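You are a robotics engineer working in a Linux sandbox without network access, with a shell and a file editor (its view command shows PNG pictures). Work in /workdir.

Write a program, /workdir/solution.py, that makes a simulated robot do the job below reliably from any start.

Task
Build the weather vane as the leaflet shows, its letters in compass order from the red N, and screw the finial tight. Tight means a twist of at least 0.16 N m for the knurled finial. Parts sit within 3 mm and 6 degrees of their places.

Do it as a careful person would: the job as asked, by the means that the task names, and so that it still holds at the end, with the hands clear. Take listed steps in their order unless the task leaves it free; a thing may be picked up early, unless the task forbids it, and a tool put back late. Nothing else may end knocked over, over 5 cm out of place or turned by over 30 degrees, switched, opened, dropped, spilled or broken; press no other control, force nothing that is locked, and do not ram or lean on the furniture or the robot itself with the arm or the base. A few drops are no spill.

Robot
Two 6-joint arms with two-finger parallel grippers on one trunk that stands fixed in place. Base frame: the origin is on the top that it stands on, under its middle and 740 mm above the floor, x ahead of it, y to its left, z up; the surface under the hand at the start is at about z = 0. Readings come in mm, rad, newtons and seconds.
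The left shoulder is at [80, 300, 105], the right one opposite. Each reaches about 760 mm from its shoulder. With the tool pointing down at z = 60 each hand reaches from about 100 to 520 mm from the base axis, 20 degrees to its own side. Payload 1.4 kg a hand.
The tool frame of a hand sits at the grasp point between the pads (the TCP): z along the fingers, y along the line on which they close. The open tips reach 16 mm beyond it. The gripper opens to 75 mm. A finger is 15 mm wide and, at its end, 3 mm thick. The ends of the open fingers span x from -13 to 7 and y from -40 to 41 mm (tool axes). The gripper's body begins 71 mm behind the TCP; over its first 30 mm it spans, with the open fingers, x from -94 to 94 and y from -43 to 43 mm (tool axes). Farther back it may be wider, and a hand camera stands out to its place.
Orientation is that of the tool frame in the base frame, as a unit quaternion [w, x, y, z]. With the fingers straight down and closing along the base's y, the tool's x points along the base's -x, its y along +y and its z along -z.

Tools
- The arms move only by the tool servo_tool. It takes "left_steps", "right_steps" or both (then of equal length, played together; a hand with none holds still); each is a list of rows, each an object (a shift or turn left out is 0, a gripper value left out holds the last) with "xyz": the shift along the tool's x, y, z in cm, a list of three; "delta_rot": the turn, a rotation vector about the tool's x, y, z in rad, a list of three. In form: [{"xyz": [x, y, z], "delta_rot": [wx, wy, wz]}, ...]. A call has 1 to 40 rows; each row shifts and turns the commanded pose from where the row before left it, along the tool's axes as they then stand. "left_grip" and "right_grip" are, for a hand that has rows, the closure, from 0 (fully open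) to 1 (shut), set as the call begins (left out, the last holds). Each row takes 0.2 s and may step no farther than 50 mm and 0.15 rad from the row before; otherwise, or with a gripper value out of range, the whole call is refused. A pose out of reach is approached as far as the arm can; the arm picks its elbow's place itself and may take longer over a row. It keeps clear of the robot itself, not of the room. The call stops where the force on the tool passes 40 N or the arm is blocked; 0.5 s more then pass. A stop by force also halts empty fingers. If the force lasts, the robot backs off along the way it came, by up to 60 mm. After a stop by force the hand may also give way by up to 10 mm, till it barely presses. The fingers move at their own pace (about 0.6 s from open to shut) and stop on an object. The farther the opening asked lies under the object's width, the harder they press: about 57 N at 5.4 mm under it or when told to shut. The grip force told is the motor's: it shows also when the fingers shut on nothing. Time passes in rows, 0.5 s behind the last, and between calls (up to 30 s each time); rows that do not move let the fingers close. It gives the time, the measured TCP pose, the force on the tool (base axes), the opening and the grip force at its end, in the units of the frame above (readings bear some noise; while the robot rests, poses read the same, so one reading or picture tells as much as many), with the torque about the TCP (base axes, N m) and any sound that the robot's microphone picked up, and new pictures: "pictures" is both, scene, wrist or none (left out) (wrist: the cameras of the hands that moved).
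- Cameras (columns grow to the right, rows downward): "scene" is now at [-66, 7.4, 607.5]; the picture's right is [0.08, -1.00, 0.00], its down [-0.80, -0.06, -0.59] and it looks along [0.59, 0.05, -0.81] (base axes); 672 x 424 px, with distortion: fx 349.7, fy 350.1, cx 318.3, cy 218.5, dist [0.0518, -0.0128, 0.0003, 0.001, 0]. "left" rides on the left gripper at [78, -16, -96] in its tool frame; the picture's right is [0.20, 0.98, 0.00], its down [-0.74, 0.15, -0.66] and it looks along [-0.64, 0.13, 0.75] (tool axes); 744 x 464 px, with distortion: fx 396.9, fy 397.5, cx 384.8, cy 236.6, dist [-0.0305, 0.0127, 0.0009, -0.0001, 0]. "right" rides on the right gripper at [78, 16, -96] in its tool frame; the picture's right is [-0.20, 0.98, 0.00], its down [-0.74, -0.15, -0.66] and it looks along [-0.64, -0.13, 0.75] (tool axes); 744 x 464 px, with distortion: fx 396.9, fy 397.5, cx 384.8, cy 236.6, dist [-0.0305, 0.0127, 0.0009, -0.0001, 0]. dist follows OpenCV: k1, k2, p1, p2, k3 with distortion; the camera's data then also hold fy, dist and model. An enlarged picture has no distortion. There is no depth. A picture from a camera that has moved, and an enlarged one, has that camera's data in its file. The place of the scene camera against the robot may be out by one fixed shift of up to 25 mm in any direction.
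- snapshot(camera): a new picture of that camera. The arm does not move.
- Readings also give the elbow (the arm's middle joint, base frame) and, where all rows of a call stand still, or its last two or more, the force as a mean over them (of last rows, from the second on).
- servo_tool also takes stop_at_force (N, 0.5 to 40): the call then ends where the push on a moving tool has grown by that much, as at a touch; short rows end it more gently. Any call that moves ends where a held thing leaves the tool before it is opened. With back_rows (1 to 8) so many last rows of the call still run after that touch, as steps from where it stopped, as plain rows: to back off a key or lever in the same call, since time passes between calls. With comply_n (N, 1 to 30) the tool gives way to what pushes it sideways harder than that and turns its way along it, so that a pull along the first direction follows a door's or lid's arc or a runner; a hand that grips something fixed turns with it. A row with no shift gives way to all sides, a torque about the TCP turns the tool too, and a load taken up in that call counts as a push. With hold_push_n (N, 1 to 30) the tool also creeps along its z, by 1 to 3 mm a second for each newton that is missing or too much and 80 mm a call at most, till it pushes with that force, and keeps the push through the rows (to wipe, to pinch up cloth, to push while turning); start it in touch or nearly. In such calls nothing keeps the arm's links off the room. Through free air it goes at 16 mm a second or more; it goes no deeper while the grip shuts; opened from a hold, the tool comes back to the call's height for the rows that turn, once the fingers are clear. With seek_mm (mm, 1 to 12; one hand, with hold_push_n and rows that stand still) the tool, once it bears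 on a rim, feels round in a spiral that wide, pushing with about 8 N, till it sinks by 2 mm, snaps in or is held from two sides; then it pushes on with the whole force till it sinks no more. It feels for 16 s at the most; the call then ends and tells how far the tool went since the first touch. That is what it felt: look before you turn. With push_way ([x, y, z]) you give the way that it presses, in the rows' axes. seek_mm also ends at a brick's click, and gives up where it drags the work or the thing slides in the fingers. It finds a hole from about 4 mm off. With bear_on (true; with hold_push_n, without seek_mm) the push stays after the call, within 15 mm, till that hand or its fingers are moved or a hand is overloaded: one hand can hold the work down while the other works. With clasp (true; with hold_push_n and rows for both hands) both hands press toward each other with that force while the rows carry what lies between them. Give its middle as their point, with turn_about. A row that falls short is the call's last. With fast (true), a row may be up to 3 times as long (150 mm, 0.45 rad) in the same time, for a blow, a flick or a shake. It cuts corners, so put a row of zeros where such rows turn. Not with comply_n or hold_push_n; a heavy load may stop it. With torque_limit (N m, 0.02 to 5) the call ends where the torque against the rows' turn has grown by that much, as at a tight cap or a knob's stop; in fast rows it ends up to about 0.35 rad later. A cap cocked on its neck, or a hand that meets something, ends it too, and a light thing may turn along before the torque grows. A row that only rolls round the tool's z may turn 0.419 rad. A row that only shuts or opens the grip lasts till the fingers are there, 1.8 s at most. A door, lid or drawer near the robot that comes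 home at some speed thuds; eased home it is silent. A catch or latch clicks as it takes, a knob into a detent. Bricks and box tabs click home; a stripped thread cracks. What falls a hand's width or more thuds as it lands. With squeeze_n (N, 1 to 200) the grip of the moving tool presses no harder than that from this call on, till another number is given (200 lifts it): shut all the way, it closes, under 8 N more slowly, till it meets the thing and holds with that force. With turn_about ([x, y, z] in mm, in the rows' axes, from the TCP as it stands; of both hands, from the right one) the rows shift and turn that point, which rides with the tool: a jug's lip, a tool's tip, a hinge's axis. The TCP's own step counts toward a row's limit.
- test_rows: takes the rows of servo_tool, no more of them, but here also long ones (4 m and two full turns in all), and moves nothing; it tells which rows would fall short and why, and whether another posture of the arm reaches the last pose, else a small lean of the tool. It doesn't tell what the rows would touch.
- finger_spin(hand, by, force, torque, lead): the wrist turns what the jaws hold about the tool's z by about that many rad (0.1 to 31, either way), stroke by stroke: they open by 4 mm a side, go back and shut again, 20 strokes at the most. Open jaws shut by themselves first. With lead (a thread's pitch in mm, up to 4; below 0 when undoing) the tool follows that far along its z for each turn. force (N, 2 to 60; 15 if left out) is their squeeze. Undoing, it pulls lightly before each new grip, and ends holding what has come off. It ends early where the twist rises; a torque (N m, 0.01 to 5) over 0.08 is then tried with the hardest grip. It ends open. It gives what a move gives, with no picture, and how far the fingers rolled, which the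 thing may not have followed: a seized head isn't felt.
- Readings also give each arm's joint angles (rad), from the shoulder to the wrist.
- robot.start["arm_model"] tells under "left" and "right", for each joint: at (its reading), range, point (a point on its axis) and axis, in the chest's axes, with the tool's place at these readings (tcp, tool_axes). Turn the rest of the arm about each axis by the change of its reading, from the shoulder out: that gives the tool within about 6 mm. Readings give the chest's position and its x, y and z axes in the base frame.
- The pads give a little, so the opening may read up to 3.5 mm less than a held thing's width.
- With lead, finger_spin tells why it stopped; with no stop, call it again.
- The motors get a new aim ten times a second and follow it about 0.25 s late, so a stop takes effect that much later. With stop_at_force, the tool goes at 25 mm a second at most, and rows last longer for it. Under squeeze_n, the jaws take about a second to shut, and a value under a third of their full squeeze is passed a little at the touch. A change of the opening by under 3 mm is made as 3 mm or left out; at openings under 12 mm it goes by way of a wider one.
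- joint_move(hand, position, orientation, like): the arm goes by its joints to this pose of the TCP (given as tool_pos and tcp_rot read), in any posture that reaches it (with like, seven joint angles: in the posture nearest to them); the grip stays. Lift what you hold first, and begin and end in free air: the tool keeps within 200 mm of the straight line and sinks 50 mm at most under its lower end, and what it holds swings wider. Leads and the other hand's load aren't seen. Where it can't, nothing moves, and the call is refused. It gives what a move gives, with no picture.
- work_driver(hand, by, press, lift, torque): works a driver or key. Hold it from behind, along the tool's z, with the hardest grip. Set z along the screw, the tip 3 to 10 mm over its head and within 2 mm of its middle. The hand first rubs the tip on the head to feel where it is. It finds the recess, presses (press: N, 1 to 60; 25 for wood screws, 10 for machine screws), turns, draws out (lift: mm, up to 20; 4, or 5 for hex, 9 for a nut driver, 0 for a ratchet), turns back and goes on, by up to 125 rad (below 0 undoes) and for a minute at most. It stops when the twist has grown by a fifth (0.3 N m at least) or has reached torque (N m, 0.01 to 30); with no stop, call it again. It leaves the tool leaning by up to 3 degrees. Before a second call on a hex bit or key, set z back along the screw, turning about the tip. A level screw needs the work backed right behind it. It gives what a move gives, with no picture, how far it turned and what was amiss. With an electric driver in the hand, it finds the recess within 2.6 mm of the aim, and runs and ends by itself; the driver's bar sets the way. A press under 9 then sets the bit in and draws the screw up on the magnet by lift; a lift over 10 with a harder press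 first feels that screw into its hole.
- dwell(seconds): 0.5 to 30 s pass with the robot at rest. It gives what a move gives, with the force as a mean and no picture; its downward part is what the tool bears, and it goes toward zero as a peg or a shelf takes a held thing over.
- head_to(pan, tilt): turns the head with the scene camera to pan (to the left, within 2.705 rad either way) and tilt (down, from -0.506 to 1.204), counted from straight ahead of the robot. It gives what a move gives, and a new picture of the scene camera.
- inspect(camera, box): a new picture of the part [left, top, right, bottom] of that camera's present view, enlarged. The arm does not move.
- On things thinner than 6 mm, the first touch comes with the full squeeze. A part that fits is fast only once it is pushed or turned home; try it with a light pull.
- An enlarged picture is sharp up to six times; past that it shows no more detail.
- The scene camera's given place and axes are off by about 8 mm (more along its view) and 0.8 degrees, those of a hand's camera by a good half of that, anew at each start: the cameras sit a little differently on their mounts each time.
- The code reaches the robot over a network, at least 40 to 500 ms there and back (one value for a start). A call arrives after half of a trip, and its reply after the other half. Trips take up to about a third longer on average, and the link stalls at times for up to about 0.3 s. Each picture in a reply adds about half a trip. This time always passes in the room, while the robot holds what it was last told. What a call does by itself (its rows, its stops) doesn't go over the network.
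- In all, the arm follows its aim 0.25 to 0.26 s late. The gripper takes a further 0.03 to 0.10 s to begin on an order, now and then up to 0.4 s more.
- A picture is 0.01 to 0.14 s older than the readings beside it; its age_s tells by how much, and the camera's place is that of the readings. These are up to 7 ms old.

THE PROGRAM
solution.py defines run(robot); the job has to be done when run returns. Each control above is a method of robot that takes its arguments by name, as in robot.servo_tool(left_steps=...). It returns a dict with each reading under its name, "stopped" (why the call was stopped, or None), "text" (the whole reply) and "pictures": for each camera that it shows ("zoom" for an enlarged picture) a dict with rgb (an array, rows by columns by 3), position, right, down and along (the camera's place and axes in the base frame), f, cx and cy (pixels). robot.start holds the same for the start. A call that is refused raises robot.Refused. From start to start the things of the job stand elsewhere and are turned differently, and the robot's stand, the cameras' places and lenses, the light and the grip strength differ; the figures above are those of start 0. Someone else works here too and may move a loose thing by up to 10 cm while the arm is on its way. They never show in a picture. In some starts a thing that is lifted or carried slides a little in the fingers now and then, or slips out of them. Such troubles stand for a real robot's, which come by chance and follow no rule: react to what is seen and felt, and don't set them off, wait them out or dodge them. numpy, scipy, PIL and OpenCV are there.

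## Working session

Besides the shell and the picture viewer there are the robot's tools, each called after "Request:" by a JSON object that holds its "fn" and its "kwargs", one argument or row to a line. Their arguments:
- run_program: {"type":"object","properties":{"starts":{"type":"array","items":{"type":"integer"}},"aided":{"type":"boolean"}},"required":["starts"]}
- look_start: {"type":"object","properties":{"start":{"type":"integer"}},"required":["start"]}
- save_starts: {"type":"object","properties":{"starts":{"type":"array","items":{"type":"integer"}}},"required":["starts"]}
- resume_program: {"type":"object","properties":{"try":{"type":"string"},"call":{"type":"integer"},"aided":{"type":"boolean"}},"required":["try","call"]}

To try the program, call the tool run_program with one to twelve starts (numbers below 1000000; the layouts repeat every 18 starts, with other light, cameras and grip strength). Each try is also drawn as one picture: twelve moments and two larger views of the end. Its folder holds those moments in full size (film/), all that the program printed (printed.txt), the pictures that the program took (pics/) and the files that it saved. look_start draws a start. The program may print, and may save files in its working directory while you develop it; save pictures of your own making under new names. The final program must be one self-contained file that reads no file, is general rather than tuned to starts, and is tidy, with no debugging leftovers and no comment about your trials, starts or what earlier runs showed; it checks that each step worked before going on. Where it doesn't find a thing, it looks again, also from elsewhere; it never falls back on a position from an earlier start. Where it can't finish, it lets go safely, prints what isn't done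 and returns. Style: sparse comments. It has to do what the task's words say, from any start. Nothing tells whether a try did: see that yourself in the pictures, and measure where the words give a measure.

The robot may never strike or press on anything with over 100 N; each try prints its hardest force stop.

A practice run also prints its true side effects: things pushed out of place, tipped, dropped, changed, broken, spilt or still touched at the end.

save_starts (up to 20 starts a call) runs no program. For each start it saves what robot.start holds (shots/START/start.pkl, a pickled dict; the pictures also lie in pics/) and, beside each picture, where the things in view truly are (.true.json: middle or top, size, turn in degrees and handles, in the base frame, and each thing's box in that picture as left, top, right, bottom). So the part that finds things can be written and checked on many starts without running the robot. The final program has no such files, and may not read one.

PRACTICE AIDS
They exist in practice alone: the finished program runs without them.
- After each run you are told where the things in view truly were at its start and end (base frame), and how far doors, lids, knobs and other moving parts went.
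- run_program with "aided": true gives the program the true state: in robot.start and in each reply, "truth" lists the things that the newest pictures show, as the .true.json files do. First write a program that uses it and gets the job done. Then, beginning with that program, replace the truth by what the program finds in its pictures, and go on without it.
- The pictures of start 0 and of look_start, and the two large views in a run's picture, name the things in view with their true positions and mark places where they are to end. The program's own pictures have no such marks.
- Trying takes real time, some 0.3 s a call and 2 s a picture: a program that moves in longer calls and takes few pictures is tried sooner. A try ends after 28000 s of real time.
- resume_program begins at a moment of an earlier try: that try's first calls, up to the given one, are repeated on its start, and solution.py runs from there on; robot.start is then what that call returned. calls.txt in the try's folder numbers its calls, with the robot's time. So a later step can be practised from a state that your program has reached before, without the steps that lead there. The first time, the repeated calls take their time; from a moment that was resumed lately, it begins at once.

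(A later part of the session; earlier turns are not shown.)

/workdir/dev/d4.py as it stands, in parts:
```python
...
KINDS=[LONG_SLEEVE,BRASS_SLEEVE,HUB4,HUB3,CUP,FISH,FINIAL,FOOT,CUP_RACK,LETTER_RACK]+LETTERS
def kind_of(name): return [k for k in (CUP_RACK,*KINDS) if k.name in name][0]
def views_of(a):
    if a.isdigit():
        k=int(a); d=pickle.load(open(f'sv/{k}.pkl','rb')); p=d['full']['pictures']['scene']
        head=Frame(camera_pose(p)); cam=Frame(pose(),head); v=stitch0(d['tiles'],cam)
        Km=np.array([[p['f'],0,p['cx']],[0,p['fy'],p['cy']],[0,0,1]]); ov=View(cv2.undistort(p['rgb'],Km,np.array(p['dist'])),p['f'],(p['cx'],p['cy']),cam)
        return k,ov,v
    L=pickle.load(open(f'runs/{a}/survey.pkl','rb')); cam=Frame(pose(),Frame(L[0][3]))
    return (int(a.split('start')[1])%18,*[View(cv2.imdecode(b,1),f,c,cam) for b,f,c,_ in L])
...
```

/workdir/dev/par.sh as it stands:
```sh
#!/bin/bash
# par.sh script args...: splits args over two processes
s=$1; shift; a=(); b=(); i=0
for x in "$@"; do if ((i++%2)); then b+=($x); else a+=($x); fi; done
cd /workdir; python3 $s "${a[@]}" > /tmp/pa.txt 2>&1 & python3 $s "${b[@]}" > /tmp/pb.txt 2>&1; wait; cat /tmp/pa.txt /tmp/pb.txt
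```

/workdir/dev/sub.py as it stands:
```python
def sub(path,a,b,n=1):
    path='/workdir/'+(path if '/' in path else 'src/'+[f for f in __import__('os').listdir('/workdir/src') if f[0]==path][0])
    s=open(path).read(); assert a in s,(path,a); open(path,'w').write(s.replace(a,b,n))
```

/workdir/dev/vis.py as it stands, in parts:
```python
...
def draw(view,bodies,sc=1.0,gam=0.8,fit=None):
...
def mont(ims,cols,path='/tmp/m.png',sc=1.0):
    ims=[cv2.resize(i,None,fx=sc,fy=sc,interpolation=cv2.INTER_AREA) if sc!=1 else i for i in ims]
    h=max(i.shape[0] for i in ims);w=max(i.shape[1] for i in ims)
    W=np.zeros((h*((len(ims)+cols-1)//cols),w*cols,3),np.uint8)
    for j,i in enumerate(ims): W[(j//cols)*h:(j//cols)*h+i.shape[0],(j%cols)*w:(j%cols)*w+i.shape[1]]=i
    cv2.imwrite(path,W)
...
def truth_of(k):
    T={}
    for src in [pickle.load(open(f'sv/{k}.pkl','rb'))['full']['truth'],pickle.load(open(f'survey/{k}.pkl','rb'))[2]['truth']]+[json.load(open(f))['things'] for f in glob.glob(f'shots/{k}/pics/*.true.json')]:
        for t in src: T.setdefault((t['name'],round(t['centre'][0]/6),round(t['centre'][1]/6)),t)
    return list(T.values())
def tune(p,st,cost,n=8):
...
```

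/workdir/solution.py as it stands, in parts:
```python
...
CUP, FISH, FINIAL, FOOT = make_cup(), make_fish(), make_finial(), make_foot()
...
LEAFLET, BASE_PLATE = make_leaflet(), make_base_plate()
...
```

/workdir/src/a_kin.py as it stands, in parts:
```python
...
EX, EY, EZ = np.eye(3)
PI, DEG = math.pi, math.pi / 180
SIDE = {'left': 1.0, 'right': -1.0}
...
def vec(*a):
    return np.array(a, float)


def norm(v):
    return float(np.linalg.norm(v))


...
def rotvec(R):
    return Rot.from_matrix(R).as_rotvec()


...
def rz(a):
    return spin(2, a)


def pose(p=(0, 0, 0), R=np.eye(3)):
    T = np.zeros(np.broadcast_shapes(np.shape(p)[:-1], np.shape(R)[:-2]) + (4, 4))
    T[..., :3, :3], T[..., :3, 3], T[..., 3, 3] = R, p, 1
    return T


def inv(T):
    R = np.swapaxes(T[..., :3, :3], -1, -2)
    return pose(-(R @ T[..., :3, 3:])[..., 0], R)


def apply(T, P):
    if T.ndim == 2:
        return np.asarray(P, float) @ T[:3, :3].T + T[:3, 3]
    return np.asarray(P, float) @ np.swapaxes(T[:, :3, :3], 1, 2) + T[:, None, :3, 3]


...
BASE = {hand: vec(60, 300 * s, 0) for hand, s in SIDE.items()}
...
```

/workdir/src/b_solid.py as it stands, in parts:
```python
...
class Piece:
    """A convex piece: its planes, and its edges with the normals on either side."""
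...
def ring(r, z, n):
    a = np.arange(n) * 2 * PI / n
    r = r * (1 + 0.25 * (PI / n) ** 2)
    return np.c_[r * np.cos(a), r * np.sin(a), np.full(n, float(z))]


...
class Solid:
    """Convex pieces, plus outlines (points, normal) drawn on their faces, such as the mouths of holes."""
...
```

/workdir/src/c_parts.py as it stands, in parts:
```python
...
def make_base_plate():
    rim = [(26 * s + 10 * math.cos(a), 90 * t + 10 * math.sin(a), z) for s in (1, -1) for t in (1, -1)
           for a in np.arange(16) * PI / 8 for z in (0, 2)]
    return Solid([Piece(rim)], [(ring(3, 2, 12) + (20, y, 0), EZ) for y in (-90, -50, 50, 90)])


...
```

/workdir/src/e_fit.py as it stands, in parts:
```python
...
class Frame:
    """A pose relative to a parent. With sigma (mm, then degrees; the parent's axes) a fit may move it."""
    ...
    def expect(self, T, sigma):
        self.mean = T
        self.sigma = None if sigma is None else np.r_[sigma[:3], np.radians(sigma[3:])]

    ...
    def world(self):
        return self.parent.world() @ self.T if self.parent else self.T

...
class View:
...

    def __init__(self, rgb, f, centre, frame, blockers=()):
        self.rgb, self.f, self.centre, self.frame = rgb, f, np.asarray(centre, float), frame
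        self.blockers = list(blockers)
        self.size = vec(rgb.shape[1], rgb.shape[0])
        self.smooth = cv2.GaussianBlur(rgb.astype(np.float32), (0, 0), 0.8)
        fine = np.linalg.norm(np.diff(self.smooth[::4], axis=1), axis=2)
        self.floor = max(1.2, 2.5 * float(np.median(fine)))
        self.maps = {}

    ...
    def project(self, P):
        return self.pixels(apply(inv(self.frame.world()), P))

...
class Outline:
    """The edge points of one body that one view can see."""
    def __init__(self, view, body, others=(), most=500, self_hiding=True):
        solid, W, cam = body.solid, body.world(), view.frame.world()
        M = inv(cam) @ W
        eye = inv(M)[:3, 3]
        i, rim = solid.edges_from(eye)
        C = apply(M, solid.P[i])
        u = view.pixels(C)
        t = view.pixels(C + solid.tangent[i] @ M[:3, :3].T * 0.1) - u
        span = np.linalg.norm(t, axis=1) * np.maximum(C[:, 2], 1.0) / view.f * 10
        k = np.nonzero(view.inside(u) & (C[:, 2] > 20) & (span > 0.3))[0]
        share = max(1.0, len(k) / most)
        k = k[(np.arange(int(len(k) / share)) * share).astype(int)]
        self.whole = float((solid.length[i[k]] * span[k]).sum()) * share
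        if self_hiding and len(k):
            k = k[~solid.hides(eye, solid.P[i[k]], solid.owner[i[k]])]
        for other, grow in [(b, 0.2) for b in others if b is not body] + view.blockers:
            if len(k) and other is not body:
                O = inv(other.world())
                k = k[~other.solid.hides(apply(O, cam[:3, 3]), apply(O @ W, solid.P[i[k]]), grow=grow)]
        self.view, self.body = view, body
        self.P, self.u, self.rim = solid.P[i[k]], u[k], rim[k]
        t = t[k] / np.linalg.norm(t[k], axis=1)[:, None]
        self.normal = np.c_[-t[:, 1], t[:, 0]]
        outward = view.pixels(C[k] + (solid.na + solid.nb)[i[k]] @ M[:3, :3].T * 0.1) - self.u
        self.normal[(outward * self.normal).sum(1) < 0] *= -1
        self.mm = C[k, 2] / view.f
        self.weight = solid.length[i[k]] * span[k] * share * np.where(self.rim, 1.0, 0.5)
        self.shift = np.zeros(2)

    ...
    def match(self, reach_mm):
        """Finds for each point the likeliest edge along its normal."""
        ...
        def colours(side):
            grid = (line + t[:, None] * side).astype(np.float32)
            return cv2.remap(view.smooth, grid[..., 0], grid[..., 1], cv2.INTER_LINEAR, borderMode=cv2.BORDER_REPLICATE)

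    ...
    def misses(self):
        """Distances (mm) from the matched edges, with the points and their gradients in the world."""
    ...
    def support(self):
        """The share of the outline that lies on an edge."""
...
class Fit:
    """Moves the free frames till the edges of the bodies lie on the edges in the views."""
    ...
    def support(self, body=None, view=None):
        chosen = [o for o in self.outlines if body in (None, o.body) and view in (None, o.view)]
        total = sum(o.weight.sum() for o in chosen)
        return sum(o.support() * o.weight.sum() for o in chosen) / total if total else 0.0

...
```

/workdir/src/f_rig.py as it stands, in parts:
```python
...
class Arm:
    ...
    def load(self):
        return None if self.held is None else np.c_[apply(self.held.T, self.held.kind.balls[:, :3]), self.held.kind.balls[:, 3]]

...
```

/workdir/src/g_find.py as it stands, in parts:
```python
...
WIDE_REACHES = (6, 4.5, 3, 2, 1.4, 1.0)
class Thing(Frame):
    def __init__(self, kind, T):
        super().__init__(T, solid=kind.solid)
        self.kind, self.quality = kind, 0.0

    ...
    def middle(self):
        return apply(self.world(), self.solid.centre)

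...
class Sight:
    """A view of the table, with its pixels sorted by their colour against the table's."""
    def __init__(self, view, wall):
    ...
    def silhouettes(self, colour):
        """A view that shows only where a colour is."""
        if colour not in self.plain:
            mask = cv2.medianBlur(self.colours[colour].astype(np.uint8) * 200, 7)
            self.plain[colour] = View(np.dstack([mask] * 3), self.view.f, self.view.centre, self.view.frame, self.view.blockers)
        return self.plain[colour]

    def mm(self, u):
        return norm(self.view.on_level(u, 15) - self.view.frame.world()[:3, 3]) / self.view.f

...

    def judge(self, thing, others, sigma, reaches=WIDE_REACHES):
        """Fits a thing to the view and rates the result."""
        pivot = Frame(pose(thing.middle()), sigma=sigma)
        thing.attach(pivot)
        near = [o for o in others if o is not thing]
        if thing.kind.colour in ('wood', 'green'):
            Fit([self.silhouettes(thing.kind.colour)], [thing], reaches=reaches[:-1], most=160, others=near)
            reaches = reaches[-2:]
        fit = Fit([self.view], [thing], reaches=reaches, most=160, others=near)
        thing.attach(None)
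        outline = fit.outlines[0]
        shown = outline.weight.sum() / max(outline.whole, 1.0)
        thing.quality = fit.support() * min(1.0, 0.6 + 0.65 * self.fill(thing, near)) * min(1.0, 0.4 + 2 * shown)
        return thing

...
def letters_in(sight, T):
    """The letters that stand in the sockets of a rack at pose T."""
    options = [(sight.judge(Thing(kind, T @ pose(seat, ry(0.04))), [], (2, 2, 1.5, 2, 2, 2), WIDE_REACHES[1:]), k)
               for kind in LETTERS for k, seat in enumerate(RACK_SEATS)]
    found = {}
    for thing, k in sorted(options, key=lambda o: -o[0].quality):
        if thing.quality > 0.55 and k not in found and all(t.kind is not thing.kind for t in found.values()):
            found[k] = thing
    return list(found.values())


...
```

View /tmp/m.png

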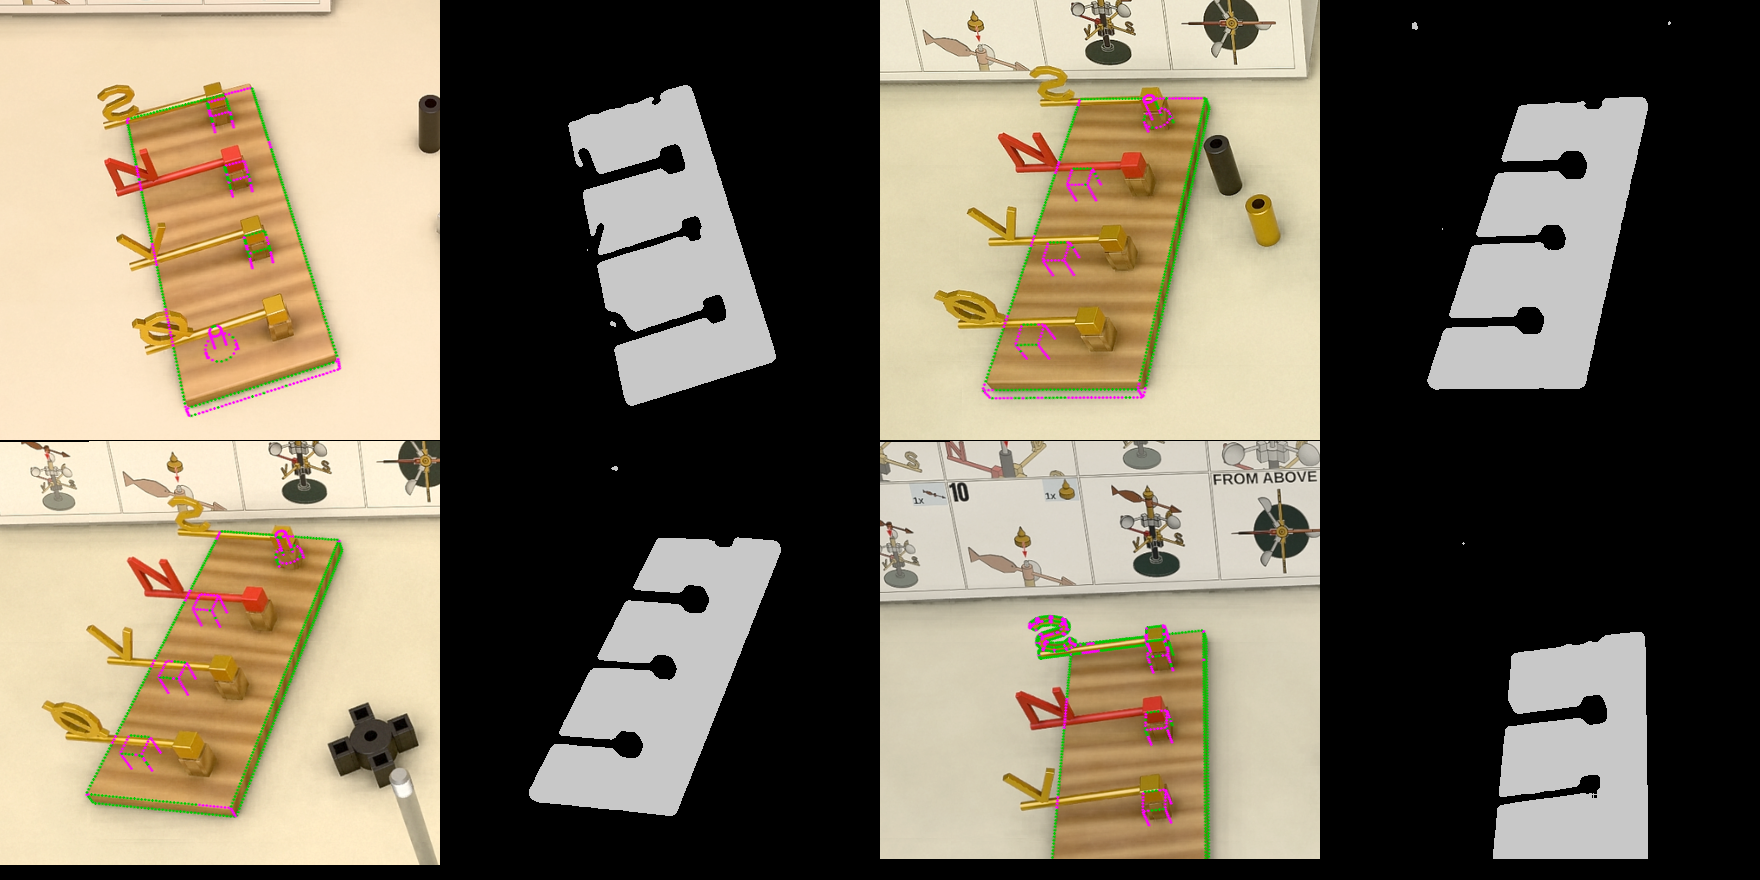

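```bash
cd /workdir && python3 - <<'EOF'
exec(open('/workdir/dev/vis.py').read())
for k in range(18):
    T=truth_of(k); r=[t for t in T if 'rack' in t['name']]
    print(k,[(t['name'][:3],t['centre'],t['size'],t['yaw']) for t in r][:2])
    if r:
        R=pose(np.r_[r[0]['centre'][:2],0],rz(r[0]['yaw']*DEG))
        print('    ',[(t['name'][0],np.round(apply(inv(R),t['centre']))) for t in T if 'letter' in t['name'] and 'rack' not in t['name']][:4])
print(set((t['name'],tuple(t['size'])) for t in truth_of(0)))
EOF
```

```text
0 [('let', [356.0, 375.0, 16.0], [100.0, 250.0, 32.0], 67.0)]
     [('n', array([ 19., -32.,  44.])), ('e', array([19., 96., 44.])), ('s', array([ 20., -96.,  44.])), ('w', array([19., 32., 44.]))]
1 [('let', [345.0, 338.0, 16.0], [100.0, 250.0, 32.0], 58.0), ('win', [418.0, -266.0, 22.0], [100.0, 250.0, 44.0], -91.0)]
     [('n', array([ 20., -32.,  44.])), ('e', array([20., 96., 44.])), ('s', array([ 20., -96.,  44.])), ('w', array([20., 32., 44.]))]
2 [('let', [338.0, 303.0, 16.0], [100.0, 250.0, 32.0], 89.0)]
     [('n', array([ 20., -33.,  44.])), ('e', array([19., 95., 44.])), ('s', array([ 20., -97.,  44.])), ('w', array([19., 31., 44.]))]
3 [('let', [271.0, 343.0, 16.0], [100.0, 250.0, 32.0], 84.0), ('win', [380.0, -274.0, 22.0], [100.0, 250.0, 44.0], -94.0)]
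     [('n', array([ 20., -32.,  44.])), ('e', array([19., 97., 44.])), ('s', array([ 20., -95.,  44.])), ('w', array([20., 32., 44.]))]
4 [('win', [413.0, -373.0, 22.0], [100.0, 250.0, 44.0], -89.0)]
     [('n', array([-536.,  -46.,   44.])), ('e', array([-496., -167.,   44.])), ('s', array([-556.,   15.,   44.])), ('w', array([-516., -107.,   44.]))]
5 [('let', [362.0, 263.0, 16.0], [100.0, 250.0, 32.0], 90.0)]
     [('n', array([ 20., -32.,  44.])), ('e', array([20., 96., 44.])), ('s', array([ 19., -96.,  44.])), ('w', array([20., 32., 44.]))]
6 [('win', [426.0, -409.0, 22.0], [100.0, 250.0, 44.0], -96.0)]
     [('n', array([-598., -163.,   44.])), ('e', array([-584., -291.,   44.])), ('s', array([-606., -100.,   44.])), ('w', array([-591., -227.,   44.]))]
7 [('win', [383.0, -340.0, 22.0], [100.0, 250.0, 44.0], -93.0), ('let', [383.0, 248.0, 16.0], [100.0, 250.0, 32.0], 95.0)]
     [('n', array([-611.,   -2.,   44.])), ('e', array([-594., -128.,   44.])), ('s', array([-620.,   62.,   44.])), ('w', array([-602.,  -65.,   44.]))]
8 [('let', [335.0, 354.0, 16.0], [100.0, 250.0, 32.0], 90.0)]
     [('n', array([ 20., -32.,  44.])), ('e', array([19., 96., 44.])), ('s', array([ 20., -96.,  44.])), ('w', array([20., 32., 44.]))]
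9 [('let', [409.0, 271.0, 16.0], [100.0, 250.0, 32.0], 82.0)]
     [('n', array([ 21., -31.,  44.])), ('e', array([19., 97., 44.])), ('s', array([ 20., -95.,  44.])), ('w', array([20., 33., 44.]))]
10 [('win', [473.0, -294.0, 22.0], [100.0, 250.0, 44.0], -101.0)]
     [('n', array([-492., -209.,   44.])), ('e', array([-449., -330.,   44.])), ('s', array([-513., -149.,   44.])), ('w', array([-470., -270.,   44.]))]
11 [('let', [356.0, 302.0, 16.0], [100.0, 250.0, 32.0], 83.0)]
     [('n', array([ 20., -32.,  44.])), ('e', array([19., 96., 44.])), ('s', array([ 20., -96.,  44.])), ('w', array([19., 32., 44.]))]
12 [('let', [395.0, 374.0, 16.0], [100.0, 250.0, 32.0], 108.0)]
     [('n', array([ 20., -32.,  44.])), ('e', array([19., 96., 44.])), ('s', array([ 20., -96.,  44.])), ('w', array([19., 32., 44.]))]
13 [('let', [305.0, 297.0, 16.0], [100.0, 250.0, 32.0], 77.0), ('win', [331.0, -220.0, 22.0], [100.0, 250.0, 44.0], -89.0)]
     [('n', array([ 20., -32.,  44.])), ('e', array([19., 96., 44.])), ('s', array([ 19., -96.,  44.])), ('w', array([19., 31., 44.]))]
14 [('win', [395.0, -390.0, 22.0], [100.0, 250.0, 44.0], -90.0)]
     [('n', array([-580.,  -86.,   44.])), ('e', array([-620., -207.,   44.])), ('s', array([-559.,  -25.,   44.])), ('w', array([-600., -147.,   44.]))]
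15 [('win', [348.0, -286.0, 22.0], [100.0, 250.0, 44.0], -89.0)]
     [('n', array([-529.,   93.,   44.])), ('e', array([-517.,  -34.,   44.])), ('s', array([-535.,  157.,   44.])), ('w', array([-523.,   30.,   44.]))]
16 [('let', [388.0, 456.0, 16.0], [100.0, 250.0, 32.0], 98.0), ('win', [474.0, -118.0, 22.0], [100.0, 250.0, 44.0], -73.0)]
     [('n', array([ 19., -32.,  44.])), ('e', array([20., 95., 44.])), ('s', array([ 19., -97.,  44.])), ('w', array([20., 32., 44.]))]
17 [('win', [358.0, -308.0, 22.0], [100.0, 250.0, 44.0], -91.0), ('let', [406.0, 290.0, 16.0], [100.0, 250.0, 32.0], 95.0)]
     [('n', array([-621.,   67.,   44.])), ('e', array([-609.,  -61.,   44.])), ('s', array([-627.,  131.,   44.])), ('w', array([-615.,    3.,   44.]))]
{('four-way hub', (57.0, 57.0, 22.0)), ('long sleeve', (18.0, 18.0, 50.0)), ('weather vane foot', (136.0, 136.0, 252.0)), ('three-way hub', (49.0, 56.0, 22.0)), ('letter rack', (100.0, 250.0, 32.0)), ('copper fish pointer', (230.0, 20.0, 36.0)), ('brass sleeve', (18.0, 18.0, 40.0)), ('north letter', (91.0, 13.0, 63.0)), ('east letter', (91.0, 13.0, 63.0)), ('west letter', (91.0, 13.0, 62.0)), ('wind cup', (84.0, 24.0, 46.0)), ('south letter', (91.0, 13.0, 63.0)), ('knurled finial', (28.0, 28.0, 42.0))}
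```

```bash
cd /workdir && cat > dev/d9.py <<'EOF'
import sys; A=sys.argv[1:]; sys.argv=['x']
exec(open('/workdir/dev/d4.py').read())
ims=[]
for a in A:
    k,ov,v=views_of(a); wall,cam,L=pickle.load(open(f'sv/found{k}.pkl','rb')); v.frame.T=inv(v.frame.parent.T)@cam
    th=[]
    for t in truth_of(k):
        kd=kind_of(t['name'])
        if t['tilt']<4 and kd not in (FISH,):
            R=rz(t['yaw']*DEG); c=kd.solid.centre.copy()
            th.append(Thing(kd,pose(np.array(t['centre'])-R@c,R)))
    print(k,v.frame.T[:3,3],rotvec(v.frame.T[:3,:3])/DEG)
    ims.append(draw(v,th+[Frame(pose(BASE[h]),solid=BASE_PLATE) for h in SIDE])[:,200:-200])
mont(ims,1)
EOF
python3 dev/d9.py 5 13
```

```text
5 [ 5.98  6.89 10.16] [-0.19  0.65  0.46]
13 [  1.24   5.21 -29.34] [-0.57 -0.03 -0.11]
```

View /tmp/m.png

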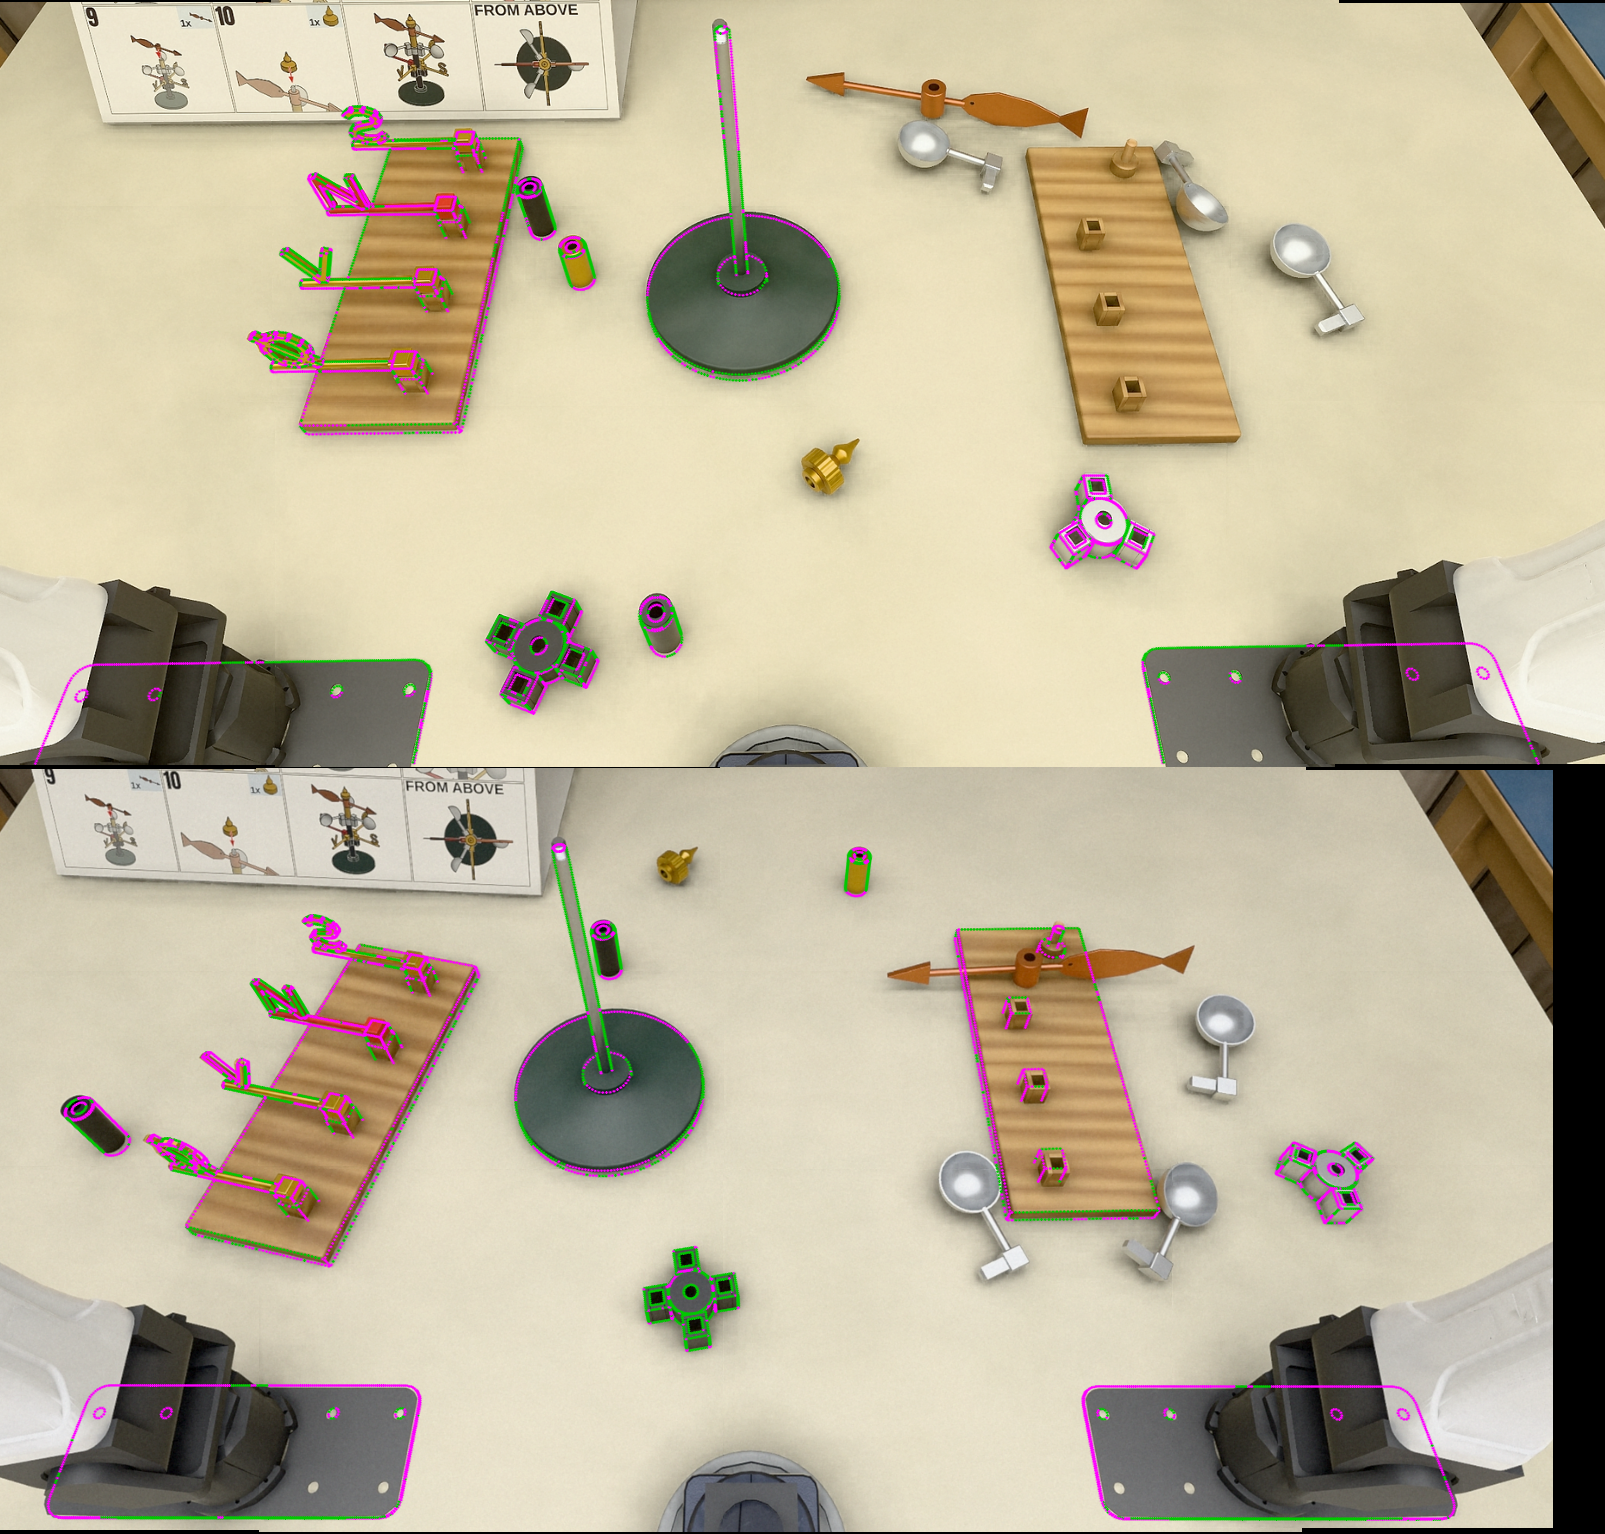

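```bash
cd /workdir && cat > dev/d9.py <<'EOF'
import sys; A=sys.argv[1:]; sys.argv=['x']
exec(open('/workdir/dev/d4.py').read())
ims=[]
for a in A:
    k,ov,v=views_of(a); wall,cam,L=pickle.load(open(f'sv/found{k}.pkl','rb')); v.frame.T=inv(v.frame.parent.T)@cam
    im=draw(v,[Frame(pose(BASE[h]),solid=BASE_PLATE) for h in SIDE],sc=3)
    for s in (1,-1):
        u=(v.project(vec(70,s*230,0))*3).astype(int); ims.append(im[u[1]-150:u[1]+250,u[0]-220:u[0]+220])
    print(k,cam[:3,3])
mont(ims,4)
EOF
python3 dev/d9.py 5 13 0 14
```

```text
5 [-61.61  -6.18 598.96]
13 [-84.88  -1.32 630.89]
0 [-53.93   6.9  598.62]
14 [-56.75 -14.6  599.18]
```

View /tmp/m.png

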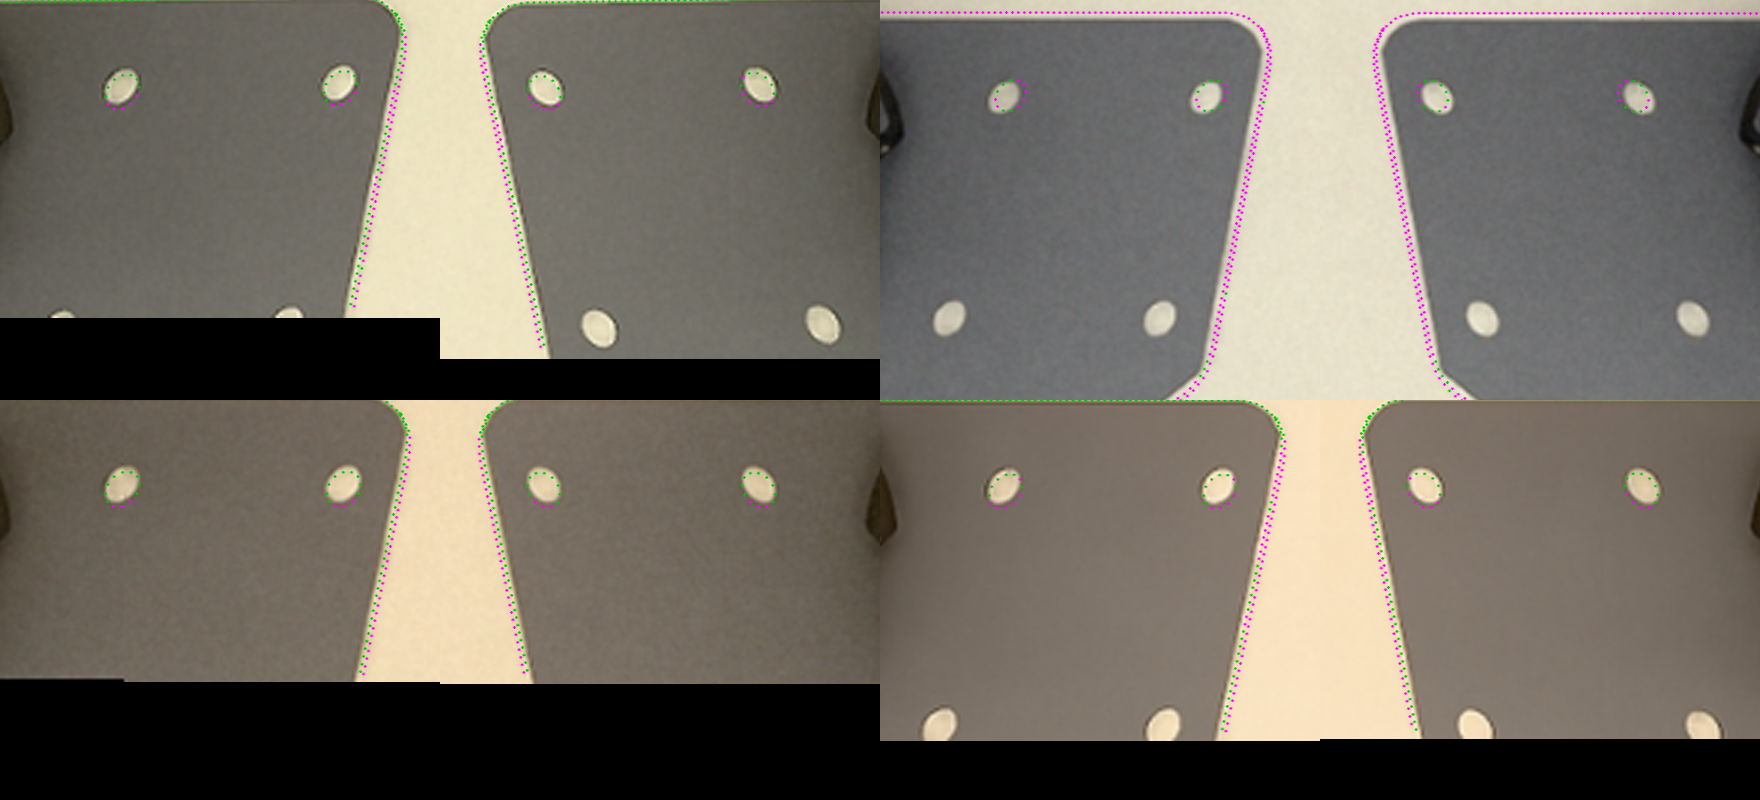

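```bash
cd /workdir && cat > dev/d10.py <<'EOF'
import sys; A=sys.argv[1:]; sys.argv=['x']
exec(open('/workdir/dev/d4.py').read())
out={}
for k in range(18):
    k,ov,v=views_of(str(k)); wall,cam,L=pickle.load(open(f'sv/found{k}.pkl','rb')); v.frame.T=inv(v.frame.parent.T)@cam
    th=[]
    for t in truth_of(k):
        kd=kind_of(t['name'])
        if t['tilt']<1 and kd not in (FISH,) and kd.colour!='wood':
            R=rz(t['yaw']*DEG); c=kd.solid.centre.copy()
            if kd is FOOT: c[2]=126
            th.append(Thing(kd,pose(np.array(t['centre'])-R@c,R))); th[-1].T[2,3]=0
    for sg in (3,1,0.3,0.3):
        v.frame.expect(pose(),(20,20,20,1.5,1.5,1.5))
        for t in th: t.expect(t.mean,(sg,sg,0.1,0.05,0.05,1))
        f=Fit([v],th,search=5 if sg==3 else 0,reaches=(3,2,1.2,0.8))
    v.frame.expect(v.frame.T,None)
    pl=[Frame(pose(BASE[h]),sigma=(9,9,0.1,0.1,0.1,1),solid=BASE_PLATE) for h in SIDE]
    Fit([v],pl,search=5)
    W=v.frame.world()
    print(k,len(th),f'{f.support():.2f}','given',v.frame.parent.T[:3,3],'true',W[:3,3],'est-true',cam[:3,3]-W[:3,3],rotvec(v.frame.T[:3,:3])/DEG,'plates',pl[0].T[:2,3],pl[1].T[:2,3],f'{ov.f:.0f}')
    out[k]=W
pickle.dump(out,open('sv/truecam.pkl','wb'))
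EOF
python3 dev/d10.py
```

```text
0 6 0.82 given [-62.3  -0.2 611.4] true [-53.29   7.08 600.53] est-true [-0.65 -0.18 -1.91] [-0.25  1.01 -0.53] plates [ 58.  301.1] [  57.93 -302.21] 342
1 6 0.80 given [-62.5  -0.1 611.3] true [-66.52 -13.12 604.67] est-true [-2.63 -1.37 -3.59] [-0.64 -0.28 -1.1 ] plates [ 58.53 300.9 ] [  58.52 -301.55] 283
2 6 0.82 given [-62.5   0.1 611.2] true [-71.65 -10.   609.56] est-true [-0.53 -0.76  1.79] [-0.52  0.13 -0.66] plates [ 58.5  300.29] [  58.55 -300.83] 352
3 6 0.87 given [-62.6   0.1 611. ] true [-40.93   2.81 585.88] est-true [ 0.75 -0.52  0.76] [-0.18  0.   -0.8 ] plates [ 58.05 301.23] [  57.66 -300.88] 352
4 6 0.82 given [-62.5  -0.1 611.2] true [-61.55 -10.23 616.99] est-true [-0.11  2.42 -0.08] [ 0.92 -0.75 -0.32] plates [ 58.01 301.43] [  58.14 -300.78] 286
5 6 0.88 given [-62.5  -0.2 611.2] true [-63.32  -7.71 597.13] est-true [1.71 1.53 1.84] [-0.14  0.56  0.53] plates [ 58.53 300.65] [  58.13 -300.88] 296
6 6 0.83 given [-62.5  -0.  611.2] true [-59.71  16.48 615.59] est-true [-0.66  0.41  1.25] [-0.17  0.49 -0.27] plates [ 59.02 300.96] [  58.33 -300.44] 334
7 6 0.83 given [-62.5  -0.1 611.1] true [-59.99   7.3  605.43] est-true [0.87 0.73 2.47] [ 0.44 -0.49  0.29] plates [ 58.31 300.81] [  58.45 -301.25] 271
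8 6 0.82 given [-62.4  -0.1 611.2] true [-71.83 -12.47 615.23] est-true [-0.42 -3.86 -1.61] [-0.27 -0.51 -0.03] plates [ 58.65 300.93] [  57.75 -301.06] 285
9 6 0.83 given [-62.3  -0.1 611.3] true [-55.11 -14.25 590.75] est-true [-0.    2.71  0.75] [-0.2   0.53  0.74] plates [ 57.89 300.1 ] [  58.63 -301.53] 298
10 6 0.85 given [-62.5  -0.1 611.2] true [-37.53   7.95 603.16] est-true [-1.02  2.19  0.77] [ 0.4  -0.31 -0.54] plates [ 58.23 299.84] [  58.91 -300.51] 346
11 6 0.83 given [-62.5   0.1 611.1] true [-67.36  -5.38 594.91] est-true [ 1.05 -1.03  2.61] [0.42 0.14 0.52] plates [ 58.61 300.89] [  57.66 -301.08] 268
12 6 0.83 given [-62.4  -0.2 611.3] true [-47.32 -15.23 597.93] est-true [0.29 0.4  1.34] [-0.48 -0.36  0.5 ] plates [ 58.41 300.45] [  58.32 -301.25] 340
13 6 0.85 given [-62.6  -0.1 611.1] true [-85.67  -1.07 626.73] est-true [ 0.79 -0.25  4.15] [-0.43  0.   -0.19] plates [ 59.53 299.86] [  60.18 -300.76] 328
14 6 0.82 given [-62.4  -0.1 611.3] true [-57.88 -14.69 597.28] est-true [1.14 0.09 1.9 ] [-0.72 -0.53  0.2 ] plates [ 58.55 300.9 ] [  58.04 -300.57] 267
15 6 0.76 given [-62.5   0.  611.3] true [-51.98 -11.17 594.81] est-true [ 1.3  -0.97  3.33] [ 0.94  0.86 -0.33] plates [ 58.88 300.42] [  58.05 -300.07] 305
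16 6 0.84 given [-62.4   0.2 611.3] true [-64.26 -23.93 619.81] est-true [ 0.68 -1.3   0.68] [ 0.43 -0.36 -0.53] plates [ 58.15 300.38] [  58.2  -301.16] 295
17 6 0.80 given [-62.3   0.1 611.3] true [-68.95  19.2  604.97] est-true [0.25 0.94 1.22] [-0.03 -0.31 -0.27] plates [ 58.59 300.68] [  58.17 -300.87] 267
```

```bash
cd /workdir && cat > dev/d11.py <<'EOF'
import sys; A=sys.argv[1:]; sys.argv=['x']
exec(open('/workdir/dev/d4.py').read())
TC=pickle.load(open('sv/truecam.pkl','rb')); V=[]
for k in range(18):
    k,ov,v=views_of(str(k)); v.frame.T=inv(v.frame.parent.T)@TC[k]; V.append(v)
def mk(p):
    a,b,r,hx,hy,hr,z=p
    rim=[((a-r)*s+r*math.cos(t_),(b-r)*t+r*math.sin(t_),zz) for s in (1,-1) for t in (1,-1) for t_ in np.arange(16)*PI/8 for zz in (z-0.2,z)]
    return Solid([Piece(rim)],[(ring(hr,z,12)+(hx,y,0),EZ) for y in (-hy,40-hy,hy-40,hy)])
def cost(p):
    s=mk(p); c=[]
    for v in V:
        for h in SIDE:
            o=Outline(v,Frame(pose(BASE[h]),solid=s),(),900); o.match(2.5); m=abs(o.P[:,1]+SIDE[h]*75)<35; m&=o.P[:,0]>0
            c.append(np.mean(np.where(o.found>0,np.minimum(o.misses()[0]**2,4),4)[m]))
    return np.mean(c)
tune([35,99.5,10,19,90,3,1],[.5,.5,1,.5,.5,.3,0],5)
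EOF
python3 dev/d11.py
```

```text
Traceback (most recent call last):
  File "/workdir/dev/d11.py", line 17, in <module>
    tune([35,99.5,10,19,90,3,1],[.5,.5,1,.5,.5,.3,0],5)
    ~~~~^^^^^^^^^^^^^^^^^^^^^^^^^^^^^^^^^^^^^^^^^^^^^^^
  File "<string>", line 49, in tune
TypeError: 'int' object is not callable
```

```bash
cd /workdir && sed -n 49p dev/vis.py; sed -i 's/^tune(\[35,99.5,10,19,90,3,1\],\[.5,.5,1,.5,.5,.3,0\],5)/tune([35,99.5,10,19,90,3,1],[.5,.5,1,.5,.5,.3,0],cost,5)/' dev/d11.py && python3 dev/d11.py
```

```text
    p=np.array(p,float); st=np.array(st,float); best=cost(p)
0.1617 [34.5  99.35  9.32 19.5  89.66  2.73  1.  ]
```

```bash
cd /workdir && cat > /tmp/ed.py <<'EOF'
exec(open('/workdir/dev/sub.py').read())
sub('c','''    rim = [(26 * s + 10 * math.cos(a), 90 * t + 10 * math.sin(a), z) for s in (1, -1) for t in (1, -1)
           for a in np.arange(16) * PI / 8 for z in (0, 2)]
    return Solid([Piece(rim)], [(ring(3, 2, 12) + (20, y, 0), EZ) for y in (-90, -50, 50, 90)])''',
'''    rim = [ring(9.3, z, 16) + (25.2 * s, 90 * t, 0) for s in (1, -1) for t in (1, -1) for z in (0.8, 1)]
    return Solid([Piece(np.vstack(rim))], [(ring(2.7, 1, 12) + (19.5, y, 0), EZ) for y in (-89.7, -49.7, 49.7, 89.7)])''')
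sub('e','''    def __init__(self, rgb, f, centre, frame, blockers=()):
        self.rgb, self.f, self.centre, self.frame = rgb, f, np.asarray(centre, float), frame
        self.blockers = list(blockers)''','''    def __init__(self, rgb, f, centre, frame, blockers=(), inner=0.5):
        self.rgb, self.f, self.centre, self.frame = rgb, f, np.asarray(centre, float), frame
        self.blockers, self.inner = list(blockers), inner''')
sub('e',"np.where(self.rim, 1.0, 0.5)","np.where(self.rim, 1.0, view.inner)")
sub('g',"self.view.frame, self.view.blockers)\n        return self.plain","self.view.frame, self.view.blockers, 0.0)\n        return self.plain")
sub('g','''    def judge(self, thing, others, sigma, reaches=WIDE_REACHES):''','''    def judge(self, thing, others, sigma, reaches=WIDE_REACHES, search=0.0):''')
sub('g',"fit = Fit([self.view], [thing], reaches=reaches, most=160, others=near)","fit = Fit([self.view], [thing], search, reaches, 160, others=near)")
sub('g',"[], (2, 2, 1.5, 2, 2, 2), WIDE_REACHES[1:]), k)","[], (4, 4, 1, 2, 2, 3), WIDE_REACHES[2:], 7), k)")
EOF
python3 /tmp/ed.py; (time dev/par.sh dev/d4.py $(seq 0 17)) 2>&1 | cut -c1-400
```

```text
0 18 16s south  q0.61 e3 | fish p q0.73 e6 tilt178/3 | wind c q0.70 e32 tilt86/50 | MISS wind c[476, -160]t50
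2 17 13s south  q0.62 e7 | MISS fish p[525, -214]t52
4 18 11s 
6 18 15s wind c q0.66 e17
8 17 15s finial q0.76 e3 tilt41/90 | three- q0.64 e377 tilt105/0 | MISS three-[232, 217]t0 | MISS fish p[580, -233]t3
10 18 12s south  q0.60 e4
12 18 11s wind c q0.71 e12 | three- q0.60 e8
14 18 15s four-w q0.81 e635 tilt46/0 | wind c q0.87 e30 | three- q0.61 e2 | MISS four-w[386, -111]t0 | MISS wind c[610, -298]t90
16 18 11s wind c q0.63 e9
1 18 15s finial q0.73 e2 tilt39/90 | wind c q0.73 e16
3 17 14s cup ra q0.69 e10 | north  q0.52 e2 | south  q0.29 e7 | fish p q0.12 e11 | wind c q0.21 e12 | three- q0.65 e12 | MISS finial[544, 55]t90
5 17 15s south  q0.61 e6 | finial q0.73 e2 tilt57/90 | MISS wind c[424, -305]t60
7 18 15s wind c q0.60 e10
9 17 15s fish p q0.85 e10 | MISS south [506, 278]t2
11 18 18s finial q0.67 e1 tilt71/90
13 16 19s cup ra q0.58 e1 | MISS south [403, 294]t2 | MISS wind c[200, -275]t115
15 18 18s 
17 17 17s east l q0.61 e4 | three- q0.62 e9 | MISS fish p[610, -250]t105

real	2m27.396s
user	4m24.162s
sys	0m3.422s
```

```bash
cd /workdir && cat > dev/d12.py <<'EOF'
import sys; A=sys.argv[1:]; sys.argv=['x']
exec(open('/workdir/dev/d4.py').read())
ALL={k.name:k for k in KINDS+[LEAFLET]}
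ims=[]
for a in A:
    k,ov,v=views_of(a); wall,cam,L=pickle.load(open(f'sv/found{a}.pkl','rb')); v.frame.T=inv(v.frame.parent.T)@cam
    th=[Thing(ALL[n],T) for n,T,q in L]; s=Sight(v,wall); im=draw(v,th,sc=1.5); 
    for x in truth_of(k):
        kd=kind_of(x['name']); e=min([(norm(t.middle()[:2]-x['centre'][:2]),abs(math.degrees(math.acos(np.clip(t.T[2,2],-1,1)))-x['tilt']),q[2]) for t,q in zip(th,L) if t.kind is kd] or [(99,0,0)])
        if e[0]>14 or e[1]>15 or e[2]<0.5:
            u=v.project(np.array(x['centre'],float)); r=int(max(45,kd.solid.radius*1.15/s.mm(u)))
            c=lambda i,z=1:cv2.resize(cv2.getRectSubPix(i,(int(2*r*z),int(2*r*z)),tuple(map(float,u*z))),(200,200),interpolation=cv2.INTER_AREA)
            m=np.dstack([(s.colours[kd.colour]*200+s.table*55).astype(np.uint8)]*3)
            t=np.hstack([c((255*(v.rgb[:,:,::-1]/255.)**.8).astype(np.uint8)),c(im,1.5),c(m)]); cv2.putText(t,f"{a} {kd.name[:6]} t{x['tilt']} z{x['centre'][2]}",(2,12),0,0.45,(0,0,255)); ims.append(t)
mont(ims,3)
EOF
python3 dev/d12.py $(seq 0 17)
```

```text
(no output)
```

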